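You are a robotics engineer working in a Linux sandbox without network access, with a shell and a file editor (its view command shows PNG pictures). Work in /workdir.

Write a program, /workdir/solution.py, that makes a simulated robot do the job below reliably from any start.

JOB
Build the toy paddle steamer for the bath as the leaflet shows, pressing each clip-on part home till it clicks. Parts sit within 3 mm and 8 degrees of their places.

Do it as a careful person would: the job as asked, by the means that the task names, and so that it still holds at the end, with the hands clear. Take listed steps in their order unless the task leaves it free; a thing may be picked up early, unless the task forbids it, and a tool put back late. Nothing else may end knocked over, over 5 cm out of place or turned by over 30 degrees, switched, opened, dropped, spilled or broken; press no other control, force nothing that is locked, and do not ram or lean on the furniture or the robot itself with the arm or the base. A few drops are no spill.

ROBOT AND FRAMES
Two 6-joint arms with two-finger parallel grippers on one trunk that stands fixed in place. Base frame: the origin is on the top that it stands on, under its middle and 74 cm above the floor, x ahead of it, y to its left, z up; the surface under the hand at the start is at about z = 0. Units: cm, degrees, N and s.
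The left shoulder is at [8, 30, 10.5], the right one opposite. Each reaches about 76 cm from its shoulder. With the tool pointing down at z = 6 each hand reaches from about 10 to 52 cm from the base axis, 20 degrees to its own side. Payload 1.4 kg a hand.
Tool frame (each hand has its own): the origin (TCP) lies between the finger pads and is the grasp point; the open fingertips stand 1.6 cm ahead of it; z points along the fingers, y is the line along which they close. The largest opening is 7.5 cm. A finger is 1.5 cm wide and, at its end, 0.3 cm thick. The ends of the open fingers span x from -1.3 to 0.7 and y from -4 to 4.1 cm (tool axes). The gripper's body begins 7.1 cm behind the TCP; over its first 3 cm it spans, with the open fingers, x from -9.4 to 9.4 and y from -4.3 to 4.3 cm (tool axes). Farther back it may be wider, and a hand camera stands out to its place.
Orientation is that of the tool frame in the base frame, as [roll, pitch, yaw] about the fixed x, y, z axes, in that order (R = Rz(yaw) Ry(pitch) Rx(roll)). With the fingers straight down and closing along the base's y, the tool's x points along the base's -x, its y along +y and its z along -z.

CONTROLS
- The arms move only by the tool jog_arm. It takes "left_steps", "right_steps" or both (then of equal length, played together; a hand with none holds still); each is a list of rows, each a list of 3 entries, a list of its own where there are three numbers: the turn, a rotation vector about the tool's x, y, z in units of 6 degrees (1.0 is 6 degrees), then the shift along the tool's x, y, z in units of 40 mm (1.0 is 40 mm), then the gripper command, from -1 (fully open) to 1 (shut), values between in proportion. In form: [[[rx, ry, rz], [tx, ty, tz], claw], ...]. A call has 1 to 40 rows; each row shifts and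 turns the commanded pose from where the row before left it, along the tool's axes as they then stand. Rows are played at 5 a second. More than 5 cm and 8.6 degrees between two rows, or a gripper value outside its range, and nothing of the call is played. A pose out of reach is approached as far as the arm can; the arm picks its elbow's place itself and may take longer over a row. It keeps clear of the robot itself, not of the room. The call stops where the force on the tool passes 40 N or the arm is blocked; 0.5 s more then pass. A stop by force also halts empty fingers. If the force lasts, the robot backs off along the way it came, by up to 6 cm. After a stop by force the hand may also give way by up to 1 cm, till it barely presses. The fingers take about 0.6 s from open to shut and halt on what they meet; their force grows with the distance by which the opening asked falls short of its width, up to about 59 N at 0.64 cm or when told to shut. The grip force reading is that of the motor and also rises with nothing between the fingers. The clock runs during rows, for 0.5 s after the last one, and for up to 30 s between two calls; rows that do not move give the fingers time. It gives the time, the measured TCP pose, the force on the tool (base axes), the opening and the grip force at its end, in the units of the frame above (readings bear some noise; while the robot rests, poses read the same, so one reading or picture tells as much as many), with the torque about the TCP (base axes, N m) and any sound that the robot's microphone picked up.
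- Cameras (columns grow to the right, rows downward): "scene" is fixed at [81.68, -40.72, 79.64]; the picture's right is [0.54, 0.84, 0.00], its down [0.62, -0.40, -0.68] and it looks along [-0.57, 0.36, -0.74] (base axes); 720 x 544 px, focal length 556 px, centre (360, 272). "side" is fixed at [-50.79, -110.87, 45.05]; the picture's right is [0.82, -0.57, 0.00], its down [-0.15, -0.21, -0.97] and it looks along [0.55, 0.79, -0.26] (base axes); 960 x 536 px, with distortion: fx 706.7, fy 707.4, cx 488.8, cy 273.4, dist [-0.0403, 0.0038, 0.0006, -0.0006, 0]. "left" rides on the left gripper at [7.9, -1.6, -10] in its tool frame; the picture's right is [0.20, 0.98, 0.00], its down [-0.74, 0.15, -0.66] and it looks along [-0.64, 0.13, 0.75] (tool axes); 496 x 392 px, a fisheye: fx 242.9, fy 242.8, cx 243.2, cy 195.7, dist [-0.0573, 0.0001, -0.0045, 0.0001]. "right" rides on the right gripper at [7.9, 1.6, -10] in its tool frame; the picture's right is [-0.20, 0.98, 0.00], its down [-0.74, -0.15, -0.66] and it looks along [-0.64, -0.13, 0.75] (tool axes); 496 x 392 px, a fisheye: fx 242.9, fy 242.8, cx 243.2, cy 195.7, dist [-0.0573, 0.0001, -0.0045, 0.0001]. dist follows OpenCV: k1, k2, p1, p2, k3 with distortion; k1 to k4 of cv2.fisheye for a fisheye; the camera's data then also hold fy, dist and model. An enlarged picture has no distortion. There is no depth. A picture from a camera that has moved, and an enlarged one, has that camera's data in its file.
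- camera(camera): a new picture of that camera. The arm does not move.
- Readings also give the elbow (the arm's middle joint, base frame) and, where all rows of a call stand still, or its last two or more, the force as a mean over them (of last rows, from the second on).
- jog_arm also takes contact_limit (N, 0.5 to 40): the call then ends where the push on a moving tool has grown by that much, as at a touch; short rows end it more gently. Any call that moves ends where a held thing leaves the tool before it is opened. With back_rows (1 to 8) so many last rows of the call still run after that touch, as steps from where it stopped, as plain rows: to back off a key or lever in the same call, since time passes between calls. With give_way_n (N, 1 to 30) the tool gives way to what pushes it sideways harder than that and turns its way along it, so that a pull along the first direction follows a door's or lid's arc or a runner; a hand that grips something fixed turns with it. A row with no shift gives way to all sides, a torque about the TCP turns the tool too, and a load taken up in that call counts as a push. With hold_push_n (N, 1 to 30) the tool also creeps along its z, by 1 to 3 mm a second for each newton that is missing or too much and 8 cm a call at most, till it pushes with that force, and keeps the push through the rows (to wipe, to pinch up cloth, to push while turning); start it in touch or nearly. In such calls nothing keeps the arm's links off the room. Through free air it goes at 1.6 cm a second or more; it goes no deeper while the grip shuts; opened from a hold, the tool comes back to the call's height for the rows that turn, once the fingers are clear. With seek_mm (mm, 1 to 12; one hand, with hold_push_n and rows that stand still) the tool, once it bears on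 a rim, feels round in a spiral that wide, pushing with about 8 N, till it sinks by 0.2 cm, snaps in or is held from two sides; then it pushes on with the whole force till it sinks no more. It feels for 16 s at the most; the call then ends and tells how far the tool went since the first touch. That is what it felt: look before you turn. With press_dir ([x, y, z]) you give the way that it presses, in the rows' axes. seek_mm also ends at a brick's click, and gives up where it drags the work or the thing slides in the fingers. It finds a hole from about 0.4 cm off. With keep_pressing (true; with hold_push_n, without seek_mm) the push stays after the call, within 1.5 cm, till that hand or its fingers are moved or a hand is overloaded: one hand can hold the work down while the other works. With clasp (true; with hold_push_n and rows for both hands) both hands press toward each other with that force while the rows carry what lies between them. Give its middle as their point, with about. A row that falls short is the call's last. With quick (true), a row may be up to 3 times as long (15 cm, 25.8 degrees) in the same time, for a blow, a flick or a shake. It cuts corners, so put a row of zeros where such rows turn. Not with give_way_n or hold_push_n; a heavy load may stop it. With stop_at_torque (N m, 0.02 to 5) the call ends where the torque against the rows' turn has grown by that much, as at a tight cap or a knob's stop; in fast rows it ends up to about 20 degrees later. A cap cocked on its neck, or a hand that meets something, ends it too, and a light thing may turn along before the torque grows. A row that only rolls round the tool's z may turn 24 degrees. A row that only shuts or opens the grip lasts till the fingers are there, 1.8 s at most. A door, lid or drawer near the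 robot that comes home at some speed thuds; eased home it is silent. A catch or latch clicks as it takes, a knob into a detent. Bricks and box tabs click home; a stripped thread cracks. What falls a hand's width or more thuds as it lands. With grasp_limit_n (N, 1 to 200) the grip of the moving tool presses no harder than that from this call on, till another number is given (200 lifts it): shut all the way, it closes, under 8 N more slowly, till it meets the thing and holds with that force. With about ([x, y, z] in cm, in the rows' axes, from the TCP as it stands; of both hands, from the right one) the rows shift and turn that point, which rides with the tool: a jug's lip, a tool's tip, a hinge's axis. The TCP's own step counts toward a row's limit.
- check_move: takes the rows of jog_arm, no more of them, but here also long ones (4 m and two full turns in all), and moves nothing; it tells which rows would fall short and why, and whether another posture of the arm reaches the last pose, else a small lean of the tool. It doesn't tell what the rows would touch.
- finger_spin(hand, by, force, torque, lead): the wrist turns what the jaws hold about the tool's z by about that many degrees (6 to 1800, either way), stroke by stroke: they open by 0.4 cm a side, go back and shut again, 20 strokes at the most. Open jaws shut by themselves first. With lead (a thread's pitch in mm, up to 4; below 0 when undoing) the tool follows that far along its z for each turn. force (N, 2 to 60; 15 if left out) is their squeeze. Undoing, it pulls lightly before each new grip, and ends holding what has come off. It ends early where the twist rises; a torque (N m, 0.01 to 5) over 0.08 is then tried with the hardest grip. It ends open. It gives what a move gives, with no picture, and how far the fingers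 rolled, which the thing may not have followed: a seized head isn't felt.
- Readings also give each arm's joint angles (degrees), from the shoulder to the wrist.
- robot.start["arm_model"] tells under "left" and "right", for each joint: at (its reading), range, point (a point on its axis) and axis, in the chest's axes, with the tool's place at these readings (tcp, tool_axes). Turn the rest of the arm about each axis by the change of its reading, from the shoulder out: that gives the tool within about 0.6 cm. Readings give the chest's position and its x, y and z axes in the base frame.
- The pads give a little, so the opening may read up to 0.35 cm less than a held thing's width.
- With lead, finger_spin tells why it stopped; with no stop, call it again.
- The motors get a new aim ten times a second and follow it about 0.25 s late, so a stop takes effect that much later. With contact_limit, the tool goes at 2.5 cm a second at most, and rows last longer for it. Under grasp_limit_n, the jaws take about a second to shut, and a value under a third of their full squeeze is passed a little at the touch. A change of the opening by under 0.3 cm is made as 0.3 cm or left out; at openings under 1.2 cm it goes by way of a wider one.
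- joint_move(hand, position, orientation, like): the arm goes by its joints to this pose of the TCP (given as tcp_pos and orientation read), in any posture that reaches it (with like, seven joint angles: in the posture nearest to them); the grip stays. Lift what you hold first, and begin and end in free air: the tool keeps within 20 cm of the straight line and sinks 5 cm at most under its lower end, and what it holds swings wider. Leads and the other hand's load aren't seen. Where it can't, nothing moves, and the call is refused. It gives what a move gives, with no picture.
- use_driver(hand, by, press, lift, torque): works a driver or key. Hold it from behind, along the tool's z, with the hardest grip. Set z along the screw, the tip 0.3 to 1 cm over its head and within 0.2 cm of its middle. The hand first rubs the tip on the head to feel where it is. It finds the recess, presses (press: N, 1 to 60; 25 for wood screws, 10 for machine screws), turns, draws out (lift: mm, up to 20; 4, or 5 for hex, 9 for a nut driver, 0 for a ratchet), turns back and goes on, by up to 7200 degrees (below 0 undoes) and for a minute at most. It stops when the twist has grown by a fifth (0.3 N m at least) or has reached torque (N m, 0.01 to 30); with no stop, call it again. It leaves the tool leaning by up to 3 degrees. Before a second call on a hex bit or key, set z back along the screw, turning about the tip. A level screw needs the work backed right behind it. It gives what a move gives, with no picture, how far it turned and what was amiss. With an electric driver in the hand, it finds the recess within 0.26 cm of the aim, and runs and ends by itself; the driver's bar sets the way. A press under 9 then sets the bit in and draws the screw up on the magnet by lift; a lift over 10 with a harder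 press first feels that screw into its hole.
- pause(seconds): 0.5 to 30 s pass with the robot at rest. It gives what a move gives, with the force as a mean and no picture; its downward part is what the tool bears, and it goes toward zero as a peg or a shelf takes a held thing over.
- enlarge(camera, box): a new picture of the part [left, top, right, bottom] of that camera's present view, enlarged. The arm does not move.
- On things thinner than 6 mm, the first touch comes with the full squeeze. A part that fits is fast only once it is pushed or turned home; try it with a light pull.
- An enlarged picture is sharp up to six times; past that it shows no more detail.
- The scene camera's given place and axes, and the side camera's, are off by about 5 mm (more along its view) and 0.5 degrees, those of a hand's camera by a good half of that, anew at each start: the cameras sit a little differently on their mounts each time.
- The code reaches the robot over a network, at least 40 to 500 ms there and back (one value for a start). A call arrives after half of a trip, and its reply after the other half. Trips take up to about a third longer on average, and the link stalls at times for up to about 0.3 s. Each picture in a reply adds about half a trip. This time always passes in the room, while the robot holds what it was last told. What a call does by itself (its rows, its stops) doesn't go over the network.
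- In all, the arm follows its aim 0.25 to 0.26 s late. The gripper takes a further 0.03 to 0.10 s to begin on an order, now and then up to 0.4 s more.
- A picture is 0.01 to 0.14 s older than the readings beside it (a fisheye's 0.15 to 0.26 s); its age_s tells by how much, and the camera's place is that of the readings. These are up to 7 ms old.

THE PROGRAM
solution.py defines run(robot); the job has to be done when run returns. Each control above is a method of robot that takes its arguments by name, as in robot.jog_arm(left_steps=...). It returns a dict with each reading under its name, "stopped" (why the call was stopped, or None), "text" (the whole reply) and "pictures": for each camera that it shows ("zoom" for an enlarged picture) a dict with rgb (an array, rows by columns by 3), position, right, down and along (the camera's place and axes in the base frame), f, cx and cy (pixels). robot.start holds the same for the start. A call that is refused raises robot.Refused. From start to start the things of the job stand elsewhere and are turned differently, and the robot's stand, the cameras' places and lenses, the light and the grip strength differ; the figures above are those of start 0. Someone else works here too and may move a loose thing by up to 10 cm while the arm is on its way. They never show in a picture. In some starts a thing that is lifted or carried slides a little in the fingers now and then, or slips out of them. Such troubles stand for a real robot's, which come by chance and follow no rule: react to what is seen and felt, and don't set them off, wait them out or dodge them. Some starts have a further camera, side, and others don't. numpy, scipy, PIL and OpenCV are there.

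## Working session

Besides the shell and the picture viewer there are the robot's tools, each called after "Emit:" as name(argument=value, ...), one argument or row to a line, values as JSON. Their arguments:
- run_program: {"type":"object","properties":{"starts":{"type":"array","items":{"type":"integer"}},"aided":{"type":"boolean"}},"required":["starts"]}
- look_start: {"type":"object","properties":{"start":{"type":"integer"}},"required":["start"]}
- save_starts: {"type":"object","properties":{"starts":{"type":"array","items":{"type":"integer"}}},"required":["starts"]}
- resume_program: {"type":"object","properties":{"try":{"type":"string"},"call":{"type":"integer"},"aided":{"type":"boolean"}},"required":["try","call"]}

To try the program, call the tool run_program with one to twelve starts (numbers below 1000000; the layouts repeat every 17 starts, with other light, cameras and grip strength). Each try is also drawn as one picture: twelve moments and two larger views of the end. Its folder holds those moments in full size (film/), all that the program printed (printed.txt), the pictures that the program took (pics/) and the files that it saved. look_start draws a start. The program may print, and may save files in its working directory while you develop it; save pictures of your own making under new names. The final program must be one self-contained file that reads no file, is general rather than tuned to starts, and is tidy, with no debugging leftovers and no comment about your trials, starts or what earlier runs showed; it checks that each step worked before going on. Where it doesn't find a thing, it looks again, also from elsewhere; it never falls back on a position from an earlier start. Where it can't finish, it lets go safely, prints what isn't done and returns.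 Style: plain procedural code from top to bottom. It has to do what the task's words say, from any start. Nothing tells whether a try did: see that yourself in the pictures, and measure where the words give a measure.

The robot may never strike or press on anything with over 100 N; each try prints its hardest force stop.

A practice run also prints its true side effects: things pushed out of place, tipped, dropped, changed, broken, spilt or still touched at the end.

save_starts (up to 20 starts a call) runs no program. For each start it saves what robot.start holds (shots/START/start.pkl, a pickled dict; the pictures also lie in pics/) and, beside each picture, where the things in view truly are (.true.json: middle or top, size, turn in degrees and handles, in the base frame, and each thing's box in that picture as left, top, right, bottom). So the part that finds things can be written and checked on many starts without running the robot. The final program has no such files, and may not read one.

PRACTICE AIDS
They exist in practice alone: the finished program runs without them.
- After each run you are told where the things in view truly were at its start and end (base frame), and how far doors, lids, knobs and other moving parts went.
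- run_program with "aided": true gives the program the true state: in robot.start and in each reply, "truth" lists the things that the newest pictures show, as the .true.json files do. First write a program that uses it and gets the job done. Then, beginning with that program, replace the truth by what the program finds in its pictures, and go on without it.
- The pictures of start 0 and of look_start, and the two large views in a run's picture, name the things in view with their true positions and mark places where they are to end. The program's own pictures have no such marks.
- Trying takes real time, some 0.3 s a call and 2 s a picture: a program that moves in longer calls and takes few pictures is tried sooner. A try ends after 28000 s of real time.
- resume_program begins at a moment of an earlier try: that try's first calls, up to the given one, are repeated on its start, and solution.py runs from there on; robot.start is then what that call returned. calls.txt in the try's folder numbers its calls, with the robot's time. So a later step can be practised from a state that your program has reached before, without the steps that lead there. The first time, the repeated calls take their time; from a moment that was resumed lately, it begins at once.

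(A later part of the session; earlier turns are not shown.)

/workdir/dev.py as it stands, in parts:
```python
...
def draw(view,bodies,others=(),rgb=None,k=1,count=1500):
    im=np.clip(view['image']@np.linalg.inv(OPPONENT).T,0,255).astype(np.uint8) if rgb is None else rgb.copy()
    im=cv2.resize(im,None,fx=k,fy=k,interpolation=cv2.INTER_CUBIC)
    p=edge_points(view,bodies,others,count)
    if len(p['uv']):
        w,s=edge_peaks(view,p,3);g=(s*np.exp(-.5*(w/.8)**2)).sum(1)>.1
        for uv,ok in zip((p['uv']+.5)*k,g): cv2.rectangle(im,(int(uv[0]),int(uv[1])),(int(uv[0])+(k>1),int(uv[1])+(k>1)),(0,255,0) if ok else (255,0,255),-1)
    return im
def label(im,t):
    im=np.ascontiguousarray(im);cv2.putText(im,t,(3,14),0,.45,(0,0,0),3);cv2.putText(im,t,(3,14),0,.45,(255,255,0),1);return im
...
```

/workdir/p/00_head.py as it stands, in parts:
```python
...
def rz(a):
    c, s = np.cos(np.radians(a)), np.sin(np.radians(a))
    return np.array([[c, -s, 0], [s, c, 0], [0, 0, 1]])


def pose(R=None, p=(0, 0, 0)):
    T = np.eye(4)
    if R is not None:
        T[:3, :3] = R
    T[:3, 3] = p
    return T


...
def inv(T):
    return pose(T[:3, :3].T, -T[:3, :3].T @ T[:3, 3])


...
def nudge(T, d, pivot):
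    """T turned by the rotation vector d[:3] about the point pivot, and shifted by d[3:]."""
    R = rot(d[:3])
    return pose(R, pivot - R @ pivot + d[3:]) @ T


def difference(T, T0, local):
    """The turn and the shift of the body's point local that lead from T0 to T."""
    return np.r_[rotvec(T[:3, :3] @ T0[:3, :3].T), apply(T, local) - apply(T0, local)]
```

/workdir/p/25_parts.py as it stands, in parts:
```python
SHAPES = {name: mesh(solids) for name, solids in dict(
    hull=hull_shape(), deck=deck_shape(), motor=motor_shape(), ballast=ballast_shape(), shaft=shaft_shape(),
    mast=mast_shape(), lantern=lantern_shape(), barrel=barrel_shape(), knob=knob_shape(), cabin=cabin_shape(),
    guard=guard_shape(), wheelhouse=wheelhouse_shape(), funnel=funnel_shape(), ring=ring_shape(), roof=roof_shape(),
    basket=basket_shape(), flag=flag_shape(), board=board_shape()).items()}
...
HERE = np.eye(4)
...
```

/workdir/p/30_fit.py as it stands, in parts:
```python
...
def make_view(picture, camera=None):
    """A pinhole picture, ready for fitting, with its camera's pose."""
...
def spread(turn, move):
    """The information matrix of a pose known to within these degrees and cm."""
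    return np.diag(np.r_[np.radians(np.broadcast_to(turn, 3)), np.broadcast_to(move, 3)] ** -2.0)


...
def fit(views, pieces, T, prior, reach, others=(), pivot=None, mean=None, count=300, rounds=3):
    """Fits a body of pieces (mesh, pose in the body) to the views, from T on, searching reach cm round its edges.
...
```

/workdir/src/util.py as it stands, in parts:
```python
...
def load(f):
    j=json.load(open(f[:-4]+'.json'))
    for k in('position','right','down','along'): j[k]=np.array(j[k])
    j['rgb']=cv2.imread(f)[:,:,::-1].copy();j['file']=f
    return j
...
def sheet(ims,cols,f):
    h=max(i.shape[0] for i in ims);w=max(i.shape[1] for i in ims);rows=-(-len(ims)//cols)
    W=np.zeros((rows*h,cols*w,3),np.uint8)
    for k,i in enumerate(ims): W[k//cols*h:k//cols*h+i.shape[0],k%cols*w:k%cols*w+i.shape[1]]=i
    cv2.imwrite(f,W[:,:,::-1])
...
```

View /workdir/v/s.jpg

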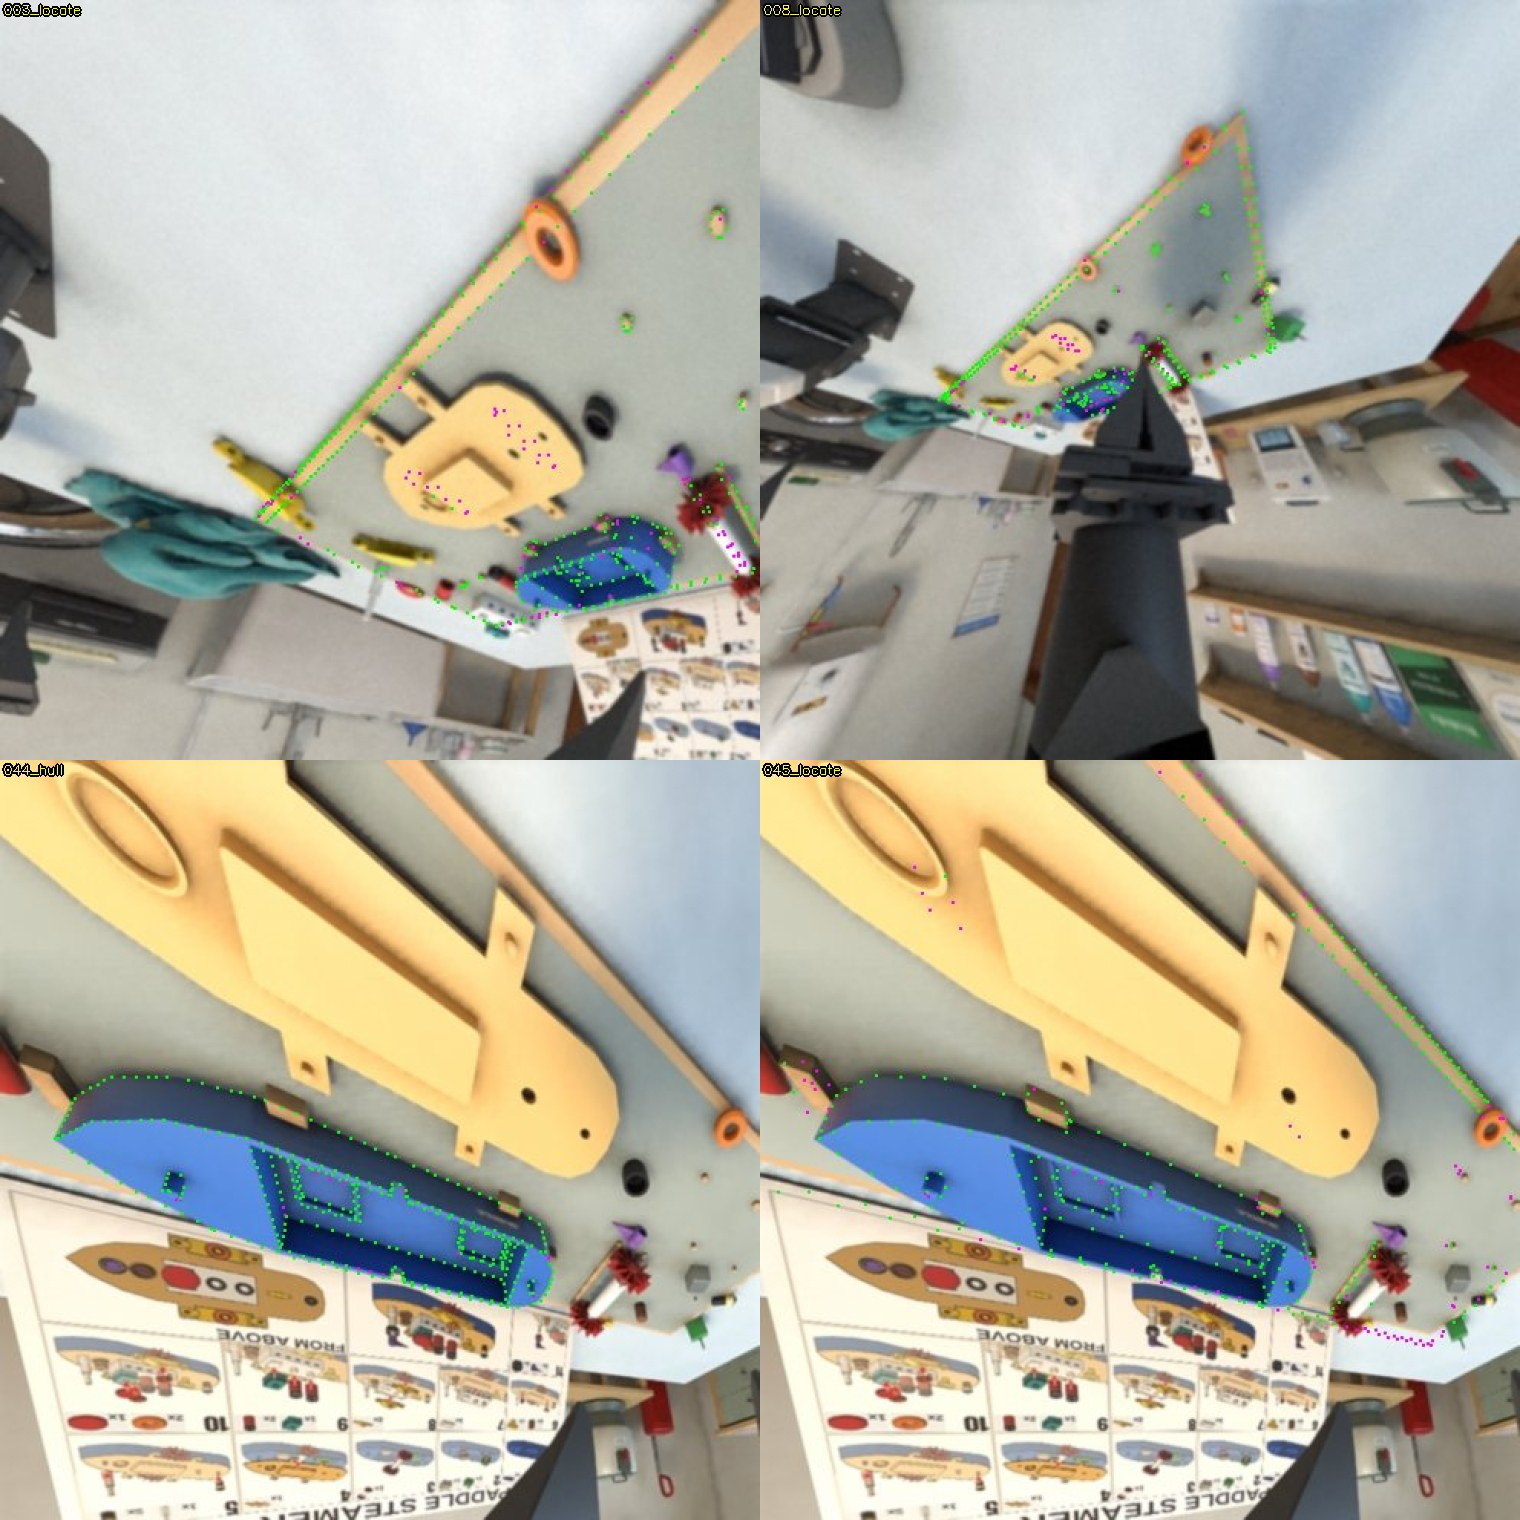

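```bash
cd /workdir && cat dev.py | head -60; ls runs/030_start2/pics | tail -30; cat p/30_fit.py
```

```text
# dev loader: from dev import *
import sys,glob,pickle,json,time,re,os
sys.path.insert(0,'/workdir/src')
for _f in sorted(glob.glob('/workdir/p/[0-9]*.py')): exec(compile(open(_f).read(),_f,'exec'))
from util import load,mosaic,crop,sheet,ortho,proj,back
def note(*a):
    if DEV.get('verbose'): print(*a)
DEV['show']=False
def draw(view,bodies,others=(),rgb=None,k=1,count=1500):
    im=np.clip(view['image']@np.linalg.inv(OPPONENT).T,0,255).astype(np.uint8) if rgb is None else rgb.copy()
    im=cv2.resize(im,None,fx=k,fy=k,interpolation=cv2.INTER_CUBIC)
    p=edge_points(view,bodies,others,count)
    if len(p['uv']):
        w,s=edge_peaks(view,p,3);g=(s*np.exp(-.5*(w/.8)**2)).sum(1)>.1
        for uv,ok in zip((p['uv']+.5)*k,g): cv2.rectangle(im,(int(uv[0]),int(uv[1])),(int(uv[0])+(k>1),int(uv[1])+(k>1)),(0,255,0) if ok else (255,0,255),-1)
    return im
def label(im,t):
    im=np.ascontiguousarray(im);cv2.putText(im,t,(3,14),0,.45,(0,0,0),3);cv2.putText(im,t,(3,14),0,.45,(255,255,0),1);return im
def logs(ss=(0,1,4,7,10,12)): return {s:pickle.load(open(f'/workdir/runs/007_start{s}/log.pkl','rb')) for s in ss}
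073_zoom.json
073_zoom.png
074_zoom.json
074_zoom.png
075_zoom.json
075_zoom.png
077_zoom.json
077_zoom.png
081_zoom.json
081_zoom.png
084_zoom.json
084_zoom.png
085_zoom.json
085_zoom.png
087_zoom.json
087_zoom.png
088_zoom.json
088_zoom.png
091_zoom.json
091_zoom.png
093_zoom.json
093_zoom.png
096_zoom.json
096_zoom.png
098_zoom.json
098_zoom.png
101_zoom.json
101_zoom.png
103_zoom.json
103_zoom.png
# ---------------------------------------------------------------- fitting shapes to pictures

OPPONENT = np.array([[0.577, 0.577, 0.577], [1.06, -1.06, 0], [0.61, 0.61, -1.22]], np.float32)


def make_view(picture, camera=None):
    """A pinhole picture, ready for fitting, with its camera's pose."""
    if camera is None:
        camera = given_camera(picture)
    rgb = cv2.GaussianBlur(picture["rgb"].astype(np.float32), (0, 0), 0.7)
    return dict(T=camera, f=picture["f"], c=np.array([picture["cx"], picture["cy"]]) - 0.5, image=rgb @ OPPONENT.T,
                size=np.array(rgb.shape[1::-1]))


def given_camera(picture):
    u, _, vt = np.linalg.svd(np.array([picture["right"], picture["down"], picture["along"]]).T)
    return pose(u @ vt, picture["position"])


def pixels(view, X):
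    """Where points in the camera's frame fall in the picture."""
    return view["f"] * X[..., :2] / np.maximum(X[..., 2:], 0.3) + view["c"]


def project(view, points):
    return pixels(view, apply(inv(view["T"]), points))


def rays(view, uv):
    uv = np.asarray(uv, float)
    return np.concatenate([(uv - view["c"]) / view["f"], np.ones(uv.shape[:-1] + (1,))], -1)


def in_picture(view, uv, margin=2):
    return ((uv > margin) & (uv < view["size"] - 1 - margin)).all(-1)


def cast(view, bodies, uv):
    """The depth, colour and normal of what the bodies (mesh, pose) show at the pixels uv."""
    n = len(uv)
    depth, colour, normal = np.full(n, 1e3), np.full(n, -1), np.zeros((n, 3))
    to_camera, ray = inv(view["T"]), rays(view, uv)
    for shape, T in bodies if n else ():
        M = to_camera @ T
        centre = apply(M, shape["middle"])
        near = np.flatnonzero(norm(np.cross(unit(ray), centre)) < shape["radius"])
        if not len(near) or centre[2] < -shape["radius"]:
            continue
        X, N = apply(M, shape["V"]), shape["N"] @ M[:3, :3].T
        offset = (N * X[shape["F"][:, 0]]).sum(1)
        faces = np.flatnonzero((offset < 0) & (X[shape["F"], 2].max(1) > 0.3))
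        corners = X[shape["F"][faces]]
        flat = pixels(view, corners)
        cut = corners[:, :, 2].min(1, keepdims=True) < 0.3
        low = np.where(cut, -1e6, flat.min(1)).astype(np.float32)
        high = np.where(cut, 1e6, flat.max(1)).astype(np.float32)
        u, v = uv[near].astype(np.float32).T[:, :, None]
        i, j = np.nonzero((u >= low[:, 0]) & (u <= high[:, 0]) & (v >= low[:, 1]) & (v <= high[:, 1]))
        i = near[i]
        hit = (np.einsum("nkc,nc->nk", np.cross(corners, corners[:, [1, 2, 0]])[j], ray[i]) <= 0).all(1)
        i, j = i[hit], faces[j[hit]]
        z = offset[j] / np.minimum((N[j] * ray[i]).sum(1), -1e-12)
        np.minimum.at(depth, i, z)
        first = z <= depth[i]
        colour[i[first]], normal[i[first]] = shape["C"][j[first]], N[j[first]]
    return depth, colour, normal


def edge_points(view, bodies, others, count):
    """About count points on the visible edges of the bodies, which the others may hide."""
    to_camera, ends, names = inv(view["T"]), [], []
    for k, (shape, T) in enumerate(bodies):
        M = to_camera @ T
        facing = (shape["N"] * (shape["V"][shape["F"][:, 0]] - inv(M)[:3, 3])).sum(1) < 0
        a, b = facing[shape["EF"]].T
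        chosen = np.flatnonzero((a != b) | (a & shape["sharp"]))
        ends.append(apply(M, shape["V"][shape["E"][chosen]]))
        names.append(np.c_[np.full(len(chosen), k), chosen])
    ends, names = np.vstack(ends), np.vstack(names)
    length = norm(ends[:, 1] - ends[:, 0])
    step = view["f"] * length / np.maximum(ends[:, :, 2].mean(1), 5.0)
    total = np.r_[0, np.cumsum(step)]
    at = np.arange(1.0, total[-1], 2.0)
    e = np.searchsorted(total, at) - 1
    t = (at - total[e]) / step[e]
    X = ends[e, 0] + t[:, None] * (ends[e, 1] - ends[e, 0])
    seen = np.flatnonzero(in_picture(view, pixels(view, X)) & (X[:, 2] > 2))
    seen = seen[np.unique(np.linspace(0, len(seen) - 1, min(len(seen), int(1.5 * count))).astype(int))]
    e, t, X = e[seen], t[seen], X[seen]
    uv = pixels(view, X)
    along = pixels(view, X + 0.01 * unit(ends[e, 1] - ends[e, 0])) - uv
    across = unit(along)[:, ::-1] * [1, -1]
    sides = cast(view, list(bodies) + list(others), np.vstack([uv - 0.04 * across, uv + 0.04 * across]))
    depth, colour, normal = (s.reshape((2, len(uv)) + s.shape[1:]) for s in sides)
    outline = (np.abs(depth[0] - depth[1]) > 0.1) | (colour[0] != colour[1])
    keep = ((np.abs(depth.min(0) - X[:, 2]) < 0.04) & (outline | ((normal[0] * normal[1]).sum(1) < 0.94))
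            & (norm(along) * X[:, 2] > 0.002 * view["f"]))
    return dict(X=apply(view["T"], X[keep]), uv=uv[keep], across=across[keep], colour=colour.T[keep],
                behind=(depth > X[:, 2] + 0.1).T[keep], border=(colour[0] != colour[1])[keep], name=names[e[keep]],
                t=t[keep])


def sample(image, uv):
    uv = uv.astype(np.float32)
    return cv2.remap(image, uv[..., 0], uv[..., 1], cv2.INTER_LINEAR, borderMode=cv2.BORDER_REPLICATE)


def edge_peaks(view, points, reach):
    """The steps in colour on a line across each edge point: their offsets in pixels and their strengths, 0 to 1."""
    offsets = np.arange(-reach - 2, reach + 3)
    line = points["uv"][:, None] + offsets[:, None] * points["across"][:, None]
    along = 1.5 * points["across"][:, None, ::-1] * [1, -1]
    profile = sum(sample(view["image"], line + k * along) for k in (-1, 0, 1)) / 3
    slope = norm(profile[:, 2:] - profile[:, :-2]) / 2
    a, b, c = slope[:, :-2], slope[:, 1:-1], slope[:, 2:]
    contrast = b / (0.012 * profile[:, 2:-2, 0] + 1.5)
    strength = np.where((b > a) & (b >= c) & in_picture(view, line[:, 2:-2]), contrast ** 2 / (contrast ** 2 + 4), 0)
    strength *= 0.25 + 0.75 * b / (b.max(1, keepdims=True) + 1e-6)
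    where = offsets[2:-2] + 0.5 * (a - c) / np.minimum(a - 2 * b + c, -1e-6)
    best = np.argsort(-strength, 1)[:, :4]
    return np.take_along_axis(where, best, 1), np.take_along_axis(strength, best, 1)


def sensitivity(view, points, pivot):
    """How far each edge point moves across its edge, in pixels, for a turn about the pivot and a shift."""
    X, n = apply(inv(view["T"]), points["X"]), points["across"]
    g = (view["f"] / X[:, 2:] * np.c_[n, -(n * X[:, :2]).sum(1) / X[:, 2]]) @ view["T"][:3, :3].T
    return np.c_[np.cross(points["X"] - pivot, g), g]


def spread(turn, move):
    """The information matrix of a pose known to within these degrees and cm."""
    return np.diag(np.r_[np.radians(np.broadcast_to(turn, 3)), np.broadcast_to(move, 3)] ** -2.0)


def match(J, where, strength, d, sigma):
    """Soft pairing of model edges with steps in the picture: the weight and the aim of each edge point."""
    w = strength * np.exp(-0.5 * ((where - (J @ d)[:, None]) / sigma[:, None]) ** 2)
    total = w.sum(1)
    return total / (total + 0.12), (w * where).sum(1) / (total + 1e-12)


def fit(views, pieces, T, prior, reach, others=(), pivot=None, mean=None, count=300, rounds=3):
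    """Fits a body of pieces (mesh, pose in the body) to the views, from T on, searching reach cm round its edges.

    The prior is the information matrix of the pose mean (else T), taken about the body's point pivot.
    """
    pivot = apply(pieces[0][1], pieces[0][0]["middle"]) if pivot is None else pivot
    mean = T if mean is None else mean
    result = dict(T=T, support=0.0, points=0, data=0 * prior, each=[0.0] * len(views))
    for k in range(rounds):
        centre, rows = apply(T, pivot), []
        for i, view in enumerate(views):
            points = edge_points(view, [(shape, T @ M) for shape, M in pieces], others, count)
            if len(points["uv"]) >= 8:
                scale = view["f"] / np.median(apply(inv(view["T"]), points["X"])[:, 2])
                px = int(np.clip(reach * scale / 2.5 ** k, 3, 40))
                rows.append((sensitivity(view, points, centre), *edge_peaks(view, points, px),
                             np.full(len(points["uv"]), px), np.full(len(points["uv"]), i), points["border"]))
        if not rows:
            break
        J, where, strength, px, index, border = (np.concatenate(column) for column in zip(*rows))
        off, d = difference(T, mean, pivot), np.zeros(6)
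        for share in (0.6, 0.45, 0.33, 0.25, 0.18, 0.13, 0.1):
            sigma = np.maximum(share * px, 0.8)
            w, aim = match(J, where, strength, d, sigma)
            JW = J.T * (w / sigma ** 2)
            information = JW @ J + prior
            d = np.linalg.solve(information, JW @ aim - prior @ off)
        T = nudge(T, d, centre)
        w = match(J, where, strength, d, np.full(len(J), 0.8))[0]
        worth = np.where(border, 1.0, 0.4)
        result = dict(T=T, support=w @ worth / worth.sum(), points=len(w), data=JW @ J,
                      each=[(w * worth)[index == i].sum() / (worth[index == i].sum() + 1e-9)
                            for i in range(len(views))])
    return result


def slide(view, bodies, others, reach, count=150):
    """The shift across the line of sight, of reach cm at most, that lays the bodies' edges best on the picture's."""
    points = edge_points(view, bodies, others, count)
    if len(points["uv"]) < 8:
        return np.zeros(3)
    scale = view["f"] / np.median(apply(inv(view["T"]), points["X"])[:, 2])
    k = min(1.0, 12 / (reach * scale))
    gx, gy = edge_field(cv2.resize(view["image"], None, fx=k, fy=k, interpolation=cv2.INTER_AREA))
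    grid = np.stack(np.meshgrid(*[np.arange(-12, 13) * reach * scale * k / 12] * 2), -1).reshape(-1, 2)
    uv = ((points["uv"] + 0.5) * k - 0.5)[:, None] + grid
    double = (points["across"] @ [1, 1j]) ** 2
    score = np.maximum(sample(gx, uv) * double.real[:, None] + sample(gy, uv) * double.imag[:, None], 0).mean(0)
    best = np.argmax(score * (1 - 0.15 * (norm(grid) / (reach * scale * k)) ** 2))
    return view["T"][:3, :2] @ grid[best] / (k * scale)


def edge_field(image):
    """The picture's edges as vectors at twice their normals' angle, up to 1 long."""
    dx, dy = cv2.Sobel(image, -1, 1, 0, scale=0.125), cv2.Sobel(image, -1, 0, 1, scale=0.125)
    xx, yy, xy = (dx * dx).sum(2), (dy * dy).sum(2), (dx * dy).sum(2)
    scale = xx + yy + (0.025 * image[:, :, 0] + 2.5) ** 2
    return (xx - yy) / scale, 2 * xy / scale
```

```bash
cd /workdir && cat src/util.py | head -40; ls runs/030_start2/pics | head -20; python - <<'E'
import json,glob
for f in sorted(glob.glob('/workdir/runs/030_start2/pics/*.json')):
    j=json.load(open(f)); n=f.split('/')[-1]
    if n<'012' or n>'080': print(n, {k:j[k] for k in j if k in('position','along','f','cx','cy')})
E
cat shots/2/pics/*scene*.true.json | head -c 1500; cat p/35_search.py | sed -n 95,200p
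```

```text
import cv2,json,glob,numpy as np,os
def load(f):
    j=json.load(open(f[:-4]+'.json'))
    for k in('position','right','down','along'): j[k]=np.array(j[k])
    j['rgb']=cv2.imread(f)[:,:,::-1].copy();j['file']=f
    return j
def proj(p,X):
    d=np.array(X,float)-p['position']; return np.stack([p['cx']+p['f']*(d@p['right'])/(d@p['along']),p['cy']+p['f']*(d@p['down'])/(d@p['along'])],-1)
def back(p,uv,z):
    d=p['along']+p['right']*(uv[0]-p['cx'])/p['f']+p['down']*(uv[1]-p['cy'])/p['f'];return p['position']+d*(z-p['position'][2])/d[2]
_m={}
def mosaic(run):
    if run in _m: return _m[run]
    ps=[load(f) for f in sorted(glob.glob(run+'/pics/*zoom.png'))]
    sc=load(sorted(glob.glob(run+'/pics/*scene.png'))[-1])
    big=cv2.resize(sc['rgb'],None,fx=6,fy=6,interpolation=cv2.INTER_CUBIC)
    P=dict(sc,rgb=big,f=sc['f']*6,cx=sc['cx']*6,cy=sc['cy']*6)
    for p in ps:
        if abs(p['f']/P['f']-1)>.01 or np.abs(p['position']-P['position']).max()>.1: continue
        u,v=int(round(P['cx']-p['cx'])),int(round(P['cy']-p['cy']));h,w=p['rgb'].shape[:2]
        u0,v0=max(u,0),max(v,0);u1,v1=min(u+w,big.shape[1]),min(v+h,big.shape[0])
        big[v0:v1,u0:u1]=p['rgb'][v0-v:v1-v,u0-u:u1-u]
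    _m[run]=P;return P
def crop(p,X,size,out=360,asp=1.0):
    c=proj(p,X);s=size*p['f']/((np.array(X)-p['position'])@p['along']);k=out/s
    M=np.array([[k,0,out/2-k*c[0]],[0,k,out*asp/2-k*c[1]]])
    return dict(p,rgb=cv2.warpAffine(p['rgb'],M,(out,int(out*asp)),flags=cv2.INTER_CUBIC),f=p['f']*k,cx=k*p['cx']+M[0,2],cy=k*p['cy']+M[1,2])
def sheet(ims,cols,f):
    h=max(i.shape[0] for i in ims);w=max(i.shape[1] for i in ims);rows=-(-len(ims)//cols)
    W=np.zeros((rows*h,cols*w,3),np.uint8)
    for k,i in enumerate(ims): W[k//cols*h:k//cols*h+i.shape[0],k%cols*w:k%cols*w+i.shape[1]]=i
    cv2.imwrite(f,W[:,:,::-1])
def ortho(P,O,U,V,ur,vr,k,grid=1,lab=2):
    u=np.arange(ur[0],ur[1],1/k);v=np.arange(vr[1],vr[0],-1/k);X=np.array(O)+u[None,:,None]*np.array(U)+v[:,None,None]*np.array(V)
    m=proj(P,X).astype(np.float32)-.5;im=cv2.remap(P['rgb'],m[...,0],m[...,1],cv2.INTER_CUBIC);g=im.copy()
    for a in np.arange(np.ceil(ur[0]/grid)*grid,ur[1],grid):
        x=int(round((a-ur[0])*k));cv2.line(g,(x,0),(x,9999),(0,0,0) if a%lab else (255,0,0),1)
        if a%lab==0: cv2.putText(im,f'{a:g}',(x+2,12),0,.45,(255,0,0),1);cv2.putText(g,f'{a:g}',(x+2,12),0,.45,(255,0,0),1)
    for a in np.arange(np.ceil(vr[0]/grid)*grid,vr[1],grid):
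        y=int(round((vr[1]-a)*k));cv2.line(g,(0,y),(9999,y),(0,0,0) if a%lab else (255,0,0),1)
000_left.json
000_left.png
000_right.json
000_right.png
000_scene.json
000_scene.png
000_side.json
000_side.png
005_zoom.json
005_zoom.png
007_zoom.json
007_zoom.png
008_zoom.json
008_zoom.png
011_zoom.json
011_zoom.png
014_zoom.json
014_zoom.png
016_zoom.json
016_zoom.png
000_left.json {'position': [31.97, 28.08, 23.14], 'along': [0.646, 0.1329, -0.7517], 'f': 242.9, 'cx': 243.2, 'cy': 195.7}
000_right.json {'position': [11.94, -50.29, 23.21], 'along': [0.6314, -0.1374, -0.7631], 'f': 242.9, 'cx': 243.2, 'cy': 195.7}
000_scene.json {'position': [103.88, -32.83, 70.92], 'along': [-0.7569, 0.1822, -0.6276], 'f': 641.0, 'cx': 360.0, 'cy': 272.0}
000_side.json {'position': [-25.95, -168.34, 71.55], 'along': [0.3529, 0.8699, -0.3447], 'f': 706.7, 'cx': 488.8, 'cy': 273.4}
005_zoom.json {'position': [16.88, 20.35, 28.99], 'along': [0.8705, -0.4586, -0.1786], 'f': 307.4, 'cx': 261.5, 'cy': 208.1}
007_zoom.json {'position': [16.88, 20.35, 29.0], 'along': [0.8707, -0.4587, -0.1778], 'f': 115.6, 'cx': 247.8, 'cy': 247.8}
008_zoom.json {'position': [16.89, 20.35, 29.01], 'along': [0.8707, -0.4587, -0.1777], 'f': 222.5, 'cx': 477.0, 'cy': 477.0}
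011_zoom.json {'position': [25.46, -0.77, 18.24], 'along': [0.6145, -0.5911, -0.5225], 'f': 322.9, 'cx': 244.5, 'cy': 256.0}
081_zoom.json {'position': [16.98, -20.08, 28.76], 'along': [0.8724, 0.4555, -0.1774], 'f': 306.2, 'cx': 241.8, 'cy': 209.9}
084_zoom.json {'position': [16.98, -20.08, 28.76], 'along': [0.8724, 0.4554, -0.1772], 'f': 115.6, 'cx': 247.8, 'cy': 247.8}
085_zoom.json {'position': [16.98, -20.08, 28.76], 'along': [0.8725, 0.4554, -0.1772], 'f': 191.3, 'cx': 409.9, 'cy': 409.9}
087_zoom.json {'position': [14.02, -17.58, 28.74], 'along': [0.7254, 0.6659, -0.1745], 'f': 115.6, 'cx': 247.8, 'cy': 247.8}
088_zoom.json {'position': [14.02, -17.58, 28.74], 'along': [0.7254, 0.6659, -0.1745], 'f': 203.5, 'cx': 436.3, 'cy': 436.3}
091_zoom.json {'position': [13.91, -23.66, 14.55], 'along': [0.8952, 0.1461, -0.421], 'f': 330.3, 'cx': 253.5, 'cy': 244.5}
093_zoom.json {'position': [21.46, -14.86, 20.88], 'along': [0.6817, -0.2173, -0.6986], 'f': 303.0, 'cx': 250.9, 'cy': 258.6}
096_zoom.json {'position': [20.92, -30.12, 19.81], 'along': [0.6684, 0.4056, -0.6234], 'f': 303.0, 'cx': 253.6, 'cy': 257.3}
098_zoom.json {'position': [14.1, -24.2, 8.44], 'along': [0.9617, 0.1551, -0.2259], 'f': 280.4, 'cx': 241.8, 'cy': 244.5}
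101_zoom.json {'position': [15.75, -10.06, 9.06], 'along': [0.9107, -0.3357, -0.2408], 'f': 277.4, 'cx': 254.8, 'cy': 243.1}
103_zoom.json {'position': [20.9, -36.61, 10.95], 'along': [0.6772, 0.6036, -0.4207], 'f': 278.3, 'cx': 237.9, 'cy': 241.8}
{"time_s": 0.0, "things": [{"name": "ballast weight", "centre": [36.2, 13.4, 2.1], "size": [2.6, 2.6, 2.4], "yaw": -67.0, "tilt": 0, "foot_top_z": [0.9, 3.3], "box": [533, 291, 558, 316]}, {"name": "clockwork motor", "centre": [46.0, 23.6, 3.2], "size": [3.2, 2.8, 5.4], "yaw": -37.0, "tilt": 18, "foot_top_z": [0.0, 6.4], "box": [620, 316, 650, 352]}, {"name": "paddle shaft", "centre": [43.4, 3.4, 3.5], "size": [5.2, 12.4, 5.2], "yaw": -90.0, "tilt": 3, "foot_top_z": [0.8, 6.2], "box": [474, 299, 541, 376]}, {"name": "boat deck", "centre": [28.6, -17.5, 2.5], "size": [25.4, 13.2, 1.6], "yaw": -90.0, "tilt": 0, "foot_top_z": [1.7, 3.3], "box": [265, 273, 425, 336]}, {"name": "life ring", "centre": [21.0, 18.2, 1.1], "size": [2.6, 2.6, 0.8], "yaw": -104.0, "tilt": 53, "foot_top_z": [-0.5, 2.7], "box": [523, 245, 538, 252]}, {"name": "life ring", "centre": [22.3, 3.1, 1.3], "size": [2.6, 2.6, 0.8], "yaw": -160.0, "tilt": 0, "foot_top_z": [0.9, 1.7], "box": [447, 259, 462, 270]}, {"name": "cargo barrel", "centre": [45.8, 10.8, 2.2], "size": [1.7, 1.7, 2.6], "yaw": -62.0, "tilt": 0, "foot_top_z": [0.9, 3.5], "box": [551, 338, 566, 358]}, {"name": "lookout basket", "centre": [29.6, -1.3, 1.7], "size": [2.3, 2.3, 1.5], "yaw": -46.0, "tilt": 0, "foot_top_z": [0.9, 2.4], "box": [437, 285, 452, 301]}, {"name": "winding knob", "centre": [52.4, 8.8, 0.8], "size": [2.8, 1.2, 2.8], "yaw": -38.0, "tilt": 78, "foot_top_z": [-0.5, 2.2], "box": [557, 389, 576, 399]}, {"name": "boat cabin", "cen

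def guesses(view, kind, point, radius, allowed, number):
    """The poses within radius of the point that match the picture best, coarsely."""
    shape = SHAPES[kind]
    scale = TEMPLATE_RADIUS / shape["radius"]
    reach = int(np.ceil(radius * scale / 2)) * 2
    half = reach + TEMPLATE_RADIUS + 6
    small = aimed(view, point, scale, half)
    gx, gy = edge_field(small["image"])
    maps = [cv2.GaussianBlur(cv2.dilate(np.maximum(gx * np.cos(a) + gy * np.sin(a), 0), np.ones((2, 2))), (0, 0), 0.8)
            for a in np.arange(12) * np.pi / 6]
    colours = np.unique(shape["C"])
    maps = np.array(maps + [likeness(small["image"], COLOURS[c]) for c in colours], np.float32)
    side = 2 * half + 1
    grid = np.stack(np.meshgrid(*[np.arange(-reach, reach + 1, 2)] * 2), -1).reshape(-1, 2)
    grid = grid[norm(grid) <= reach + 1]
    offsets, found = (grid[:, 1] + half) * side + grid[:, 0] + half, []
    spins = np.arange(0, 360, 12)
    turns = np.array([small["T"][:3, :3] @ rz(a) for a in spins])
    for axes, at, angles, colour, weight in templates(kind):
        R = turns @ axes.T
        use = np.flatnonzero(allowed(R))
        if len(use):
            a = np.radians(spins[use])[:, None]
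            xy = at * np.exp(1j * a)
            channel = np.c_[np.round((angles + a) * 12 / np.pi).astype(int) % 12,
                            np.tile(12 + np.searchsorted(colours, colour), (len(use), 1))]
            index = (channel * side + np.round(xy.imag).astype(int)) * side + np.round(xy.real).astype(int)
            score = weight.astype(np.float32) @ maps.ravel()[index[:, :, None] + offsets]
            found += zip(score.max(1), R[use], grid[score.argmax(1)])
    chosen = []
    for score, R, uv in sorted(found, key=lambda f: -f[0])[:40 * number]:
        middle = apply(small["T"], rays(small, uv + half) * norm(point - small["T"][:3, 3]))
        T = pose(R, middle - R @ shape["middle"])
        if len(chosen) < number and not any(alike(kind, T, other, 0.3 * shape["radius"], 22) for other in chosen):
            chosen.append(T)
    return chosen


def symmetries(kind):
    """The turns about a part's middle that leave its look as it is; round parts may also spin freely."""
    half_turns = [rz(0), rz(180)]
    if kind == "ballast":
        return [rz(a) @ rx(b) for a in range(0, 360, 90) for b in (0, 180)]
    if kind == "shaft":
        return [R @ ry(a) for R in half_turns for a in range(0, 360, 30)]
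    if kind in ("ring", "barrel"):
        return [rx(0), rx(180)]
    return half_turns if kind in ("motor", "knob", "guard", "wheelhouse") else half_turns[:1]


SYMMETRIES = {kind: np.array(symmetries(kind), float) for kind in SHAPES}


def nearest_twin(kind, T, other):
    """Of the poses that look like T, the one that is turned most like the other."""
    options = T[:3, :3] @ SYMMETRIES[kind]
    if kind in ROUND:
        R = options[np.argmax(options[:, :, 2] @ other[:3, 2])]
        R = turn_between(other[:3, 2], R[:, 2]) @ other[:3, :3]
    else:
        R = options[np.argmax((options * other[:3, :3]).sum((1, 2)))]
    return pose(R, apply(T, SHAPES[kind]["middle"]) - R @ SHAPES[kind]["middle"])


def alike(kind, A, B, move, turn):
    middle = SHAPES[kind]["middle"]
    return (norm(apply(A, middle) - apply(B, middle)) < move
            and angle(nearest_twin(kind, A, B)[:3, :3] @ B[:3, :3].T) < turn)


def colour_match(view, shape, T, others):
    """The share of the part's pixels that have its colour, less a little for that colour just outside it."""
    def share(uv, colour):
        inside = in_picture(view, uv, 0)
        if inside.sum() < 4:
            return 0.0
        seen, colour = sample(view["image"], uv[inside][None]), colour[inside]
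        return sum(likeness(seen[:, colour == c], COLOURS[c]).sum() for c in np.unique(colour)) / len(colour)

    distance = 0.2 * view["f"] / norm(apply(T, shape["middle"]) - view["T"][:3, 3])
    outside = beyond(edge_points(view, [(shape, T)], others, 60), distance)
    return share(*body_points(view, [(shape, T)], others, 150)), share(*outside)


def search(view, kind, point, radius, allowed, others=(), depth=1.0, number=8):
    """The best fit of a part within radius of the point, whose distance from the camera is known to within depth."""
    shape, found = SHAPES[kind], []
    sight = looking(point - view["T"][:3, 3])
    prior = spread(25, 1)
    prior[3:, 3:] = sight @ np.diag(np.array([1.0, 1.0, depth]) ** -2.0) @ sight.T
    for T in guesses(view, kind, point, radius, allowed, number):
        result = fit([view], [(shape, HERE)], T, prior, 0.25 * shape["radius"], others, count=100, rounds=2)
        found.append((result["support"], result["T"], T))
    best = []
    for _, T, mean in sorted(found, key=lambda f: -f[0])[:(number + 1) // 2]:
        result = fit([view], [(shape, HERE)], T, prior, 0.12 * shape["radius"], others, mean=mean, count=200)
        inside, outside = colour_match(view, shape, result["T"], others)
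        plain = kind in ("ballast", "cabin", "mast")
        result["colour"] = inside
        result["score"] = result["support"] * (0.4 + 0.6 * inside) * (1 if plain else 1 - 0.4 * outside)
        best.append(result)
    return max(best, key=lambda r: r["score"], default=dict(score=0.0, support=0.0, points=0, T=None))
```

```bash
cd /workdir && cat > t42.py <<'E'
from dev import *
d='/workdir/runs/030_start2/pics/'
boat=pose(rz(-90),(42.45,-12.5-0.03,0.9))
import glob
w=[json.load(open(f)) for f in glob.glob('/workdir/shots/2/pics/*.true.json')]
print([ (t['name'],t['centre']) for x in w for t in x['things'] if 'hull' in t['name']])
ims=[]
for n in ['008','011','014','016','085','088','091','093','096']:
    p=load(d+n+'_zoom.png'); v=make_view(p)
    best=None
    for hy in (-17.5,-12.5,-7.5):
      B=pose(rz(-90),(42.45,hy,0.9))
      marks=[(SHAPES['hull'],B),(SHAPES['board'],B)]
      for s in range(6):
        T=nudge(HERE,np.r_[np.radians(np.random.randn(3)*1.5),np.random.randn(3)*.3]*(s>0),v['T'][:3,3])
        r=fit([v],marks,T,spread(4,2),1.2,(),B[:3,3],HERE,400,3); r=fit([v],marks,r['T'],spread(4,2),0.1,(),B[:3,3],HERE,700,1)
        if best is None or r['support']>best[0]['support']: best=(r,hy,marks,B)
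    r,hy,marks,B=best
    dd=difference(inv(r['T'])@v['T'],v['T'],np.zeros(3))
    print(n,hy,'%.2f'%r['support'],np.degrees(dd[:3]),dd[3:])
    ims.append(label(draw(v,[(s,r['T']@T) for s,T in marks]),n))
sheet(ims,3,'v/s.jpg')
E
python t42.py
```

```text
[]
008 -7.5 0.55 [-2.13  5.31 -0.72] [ 2.16 -2.17  0.75]
011 -17.5 0.55 [ 1.02 -1.12 -0.48] [-0.56  0.13 -0.2 ]
014 -17.5 0.59 [ 1.07 -0.71 -0.14] [-0.26  0.23  0.14]
016 -17.5 0.57 [ 1.25 -1.11 -0.46] [-0.66  0.25 -0.36]
085 -17.5 0.44 [ 0.23 -1.44  0.27] [-1.61  0.74 -0.82]
088 -12.5 0.44 [ 1.09  2.93 -0.58] [-0.37  0.6   0.62]
091 -12.5 0.44 [ 1.98  1.48 -1.6 ] [-0.43  0.27  0.15]
093 -17.5 0.44 [ 3.37  4.74 -0.41] [ 1.5  -0.72  1.52]
096 -17.5 0.48 [ 1.98  1.65 -1.85] [-0.29 -0.19 -0.25]
```

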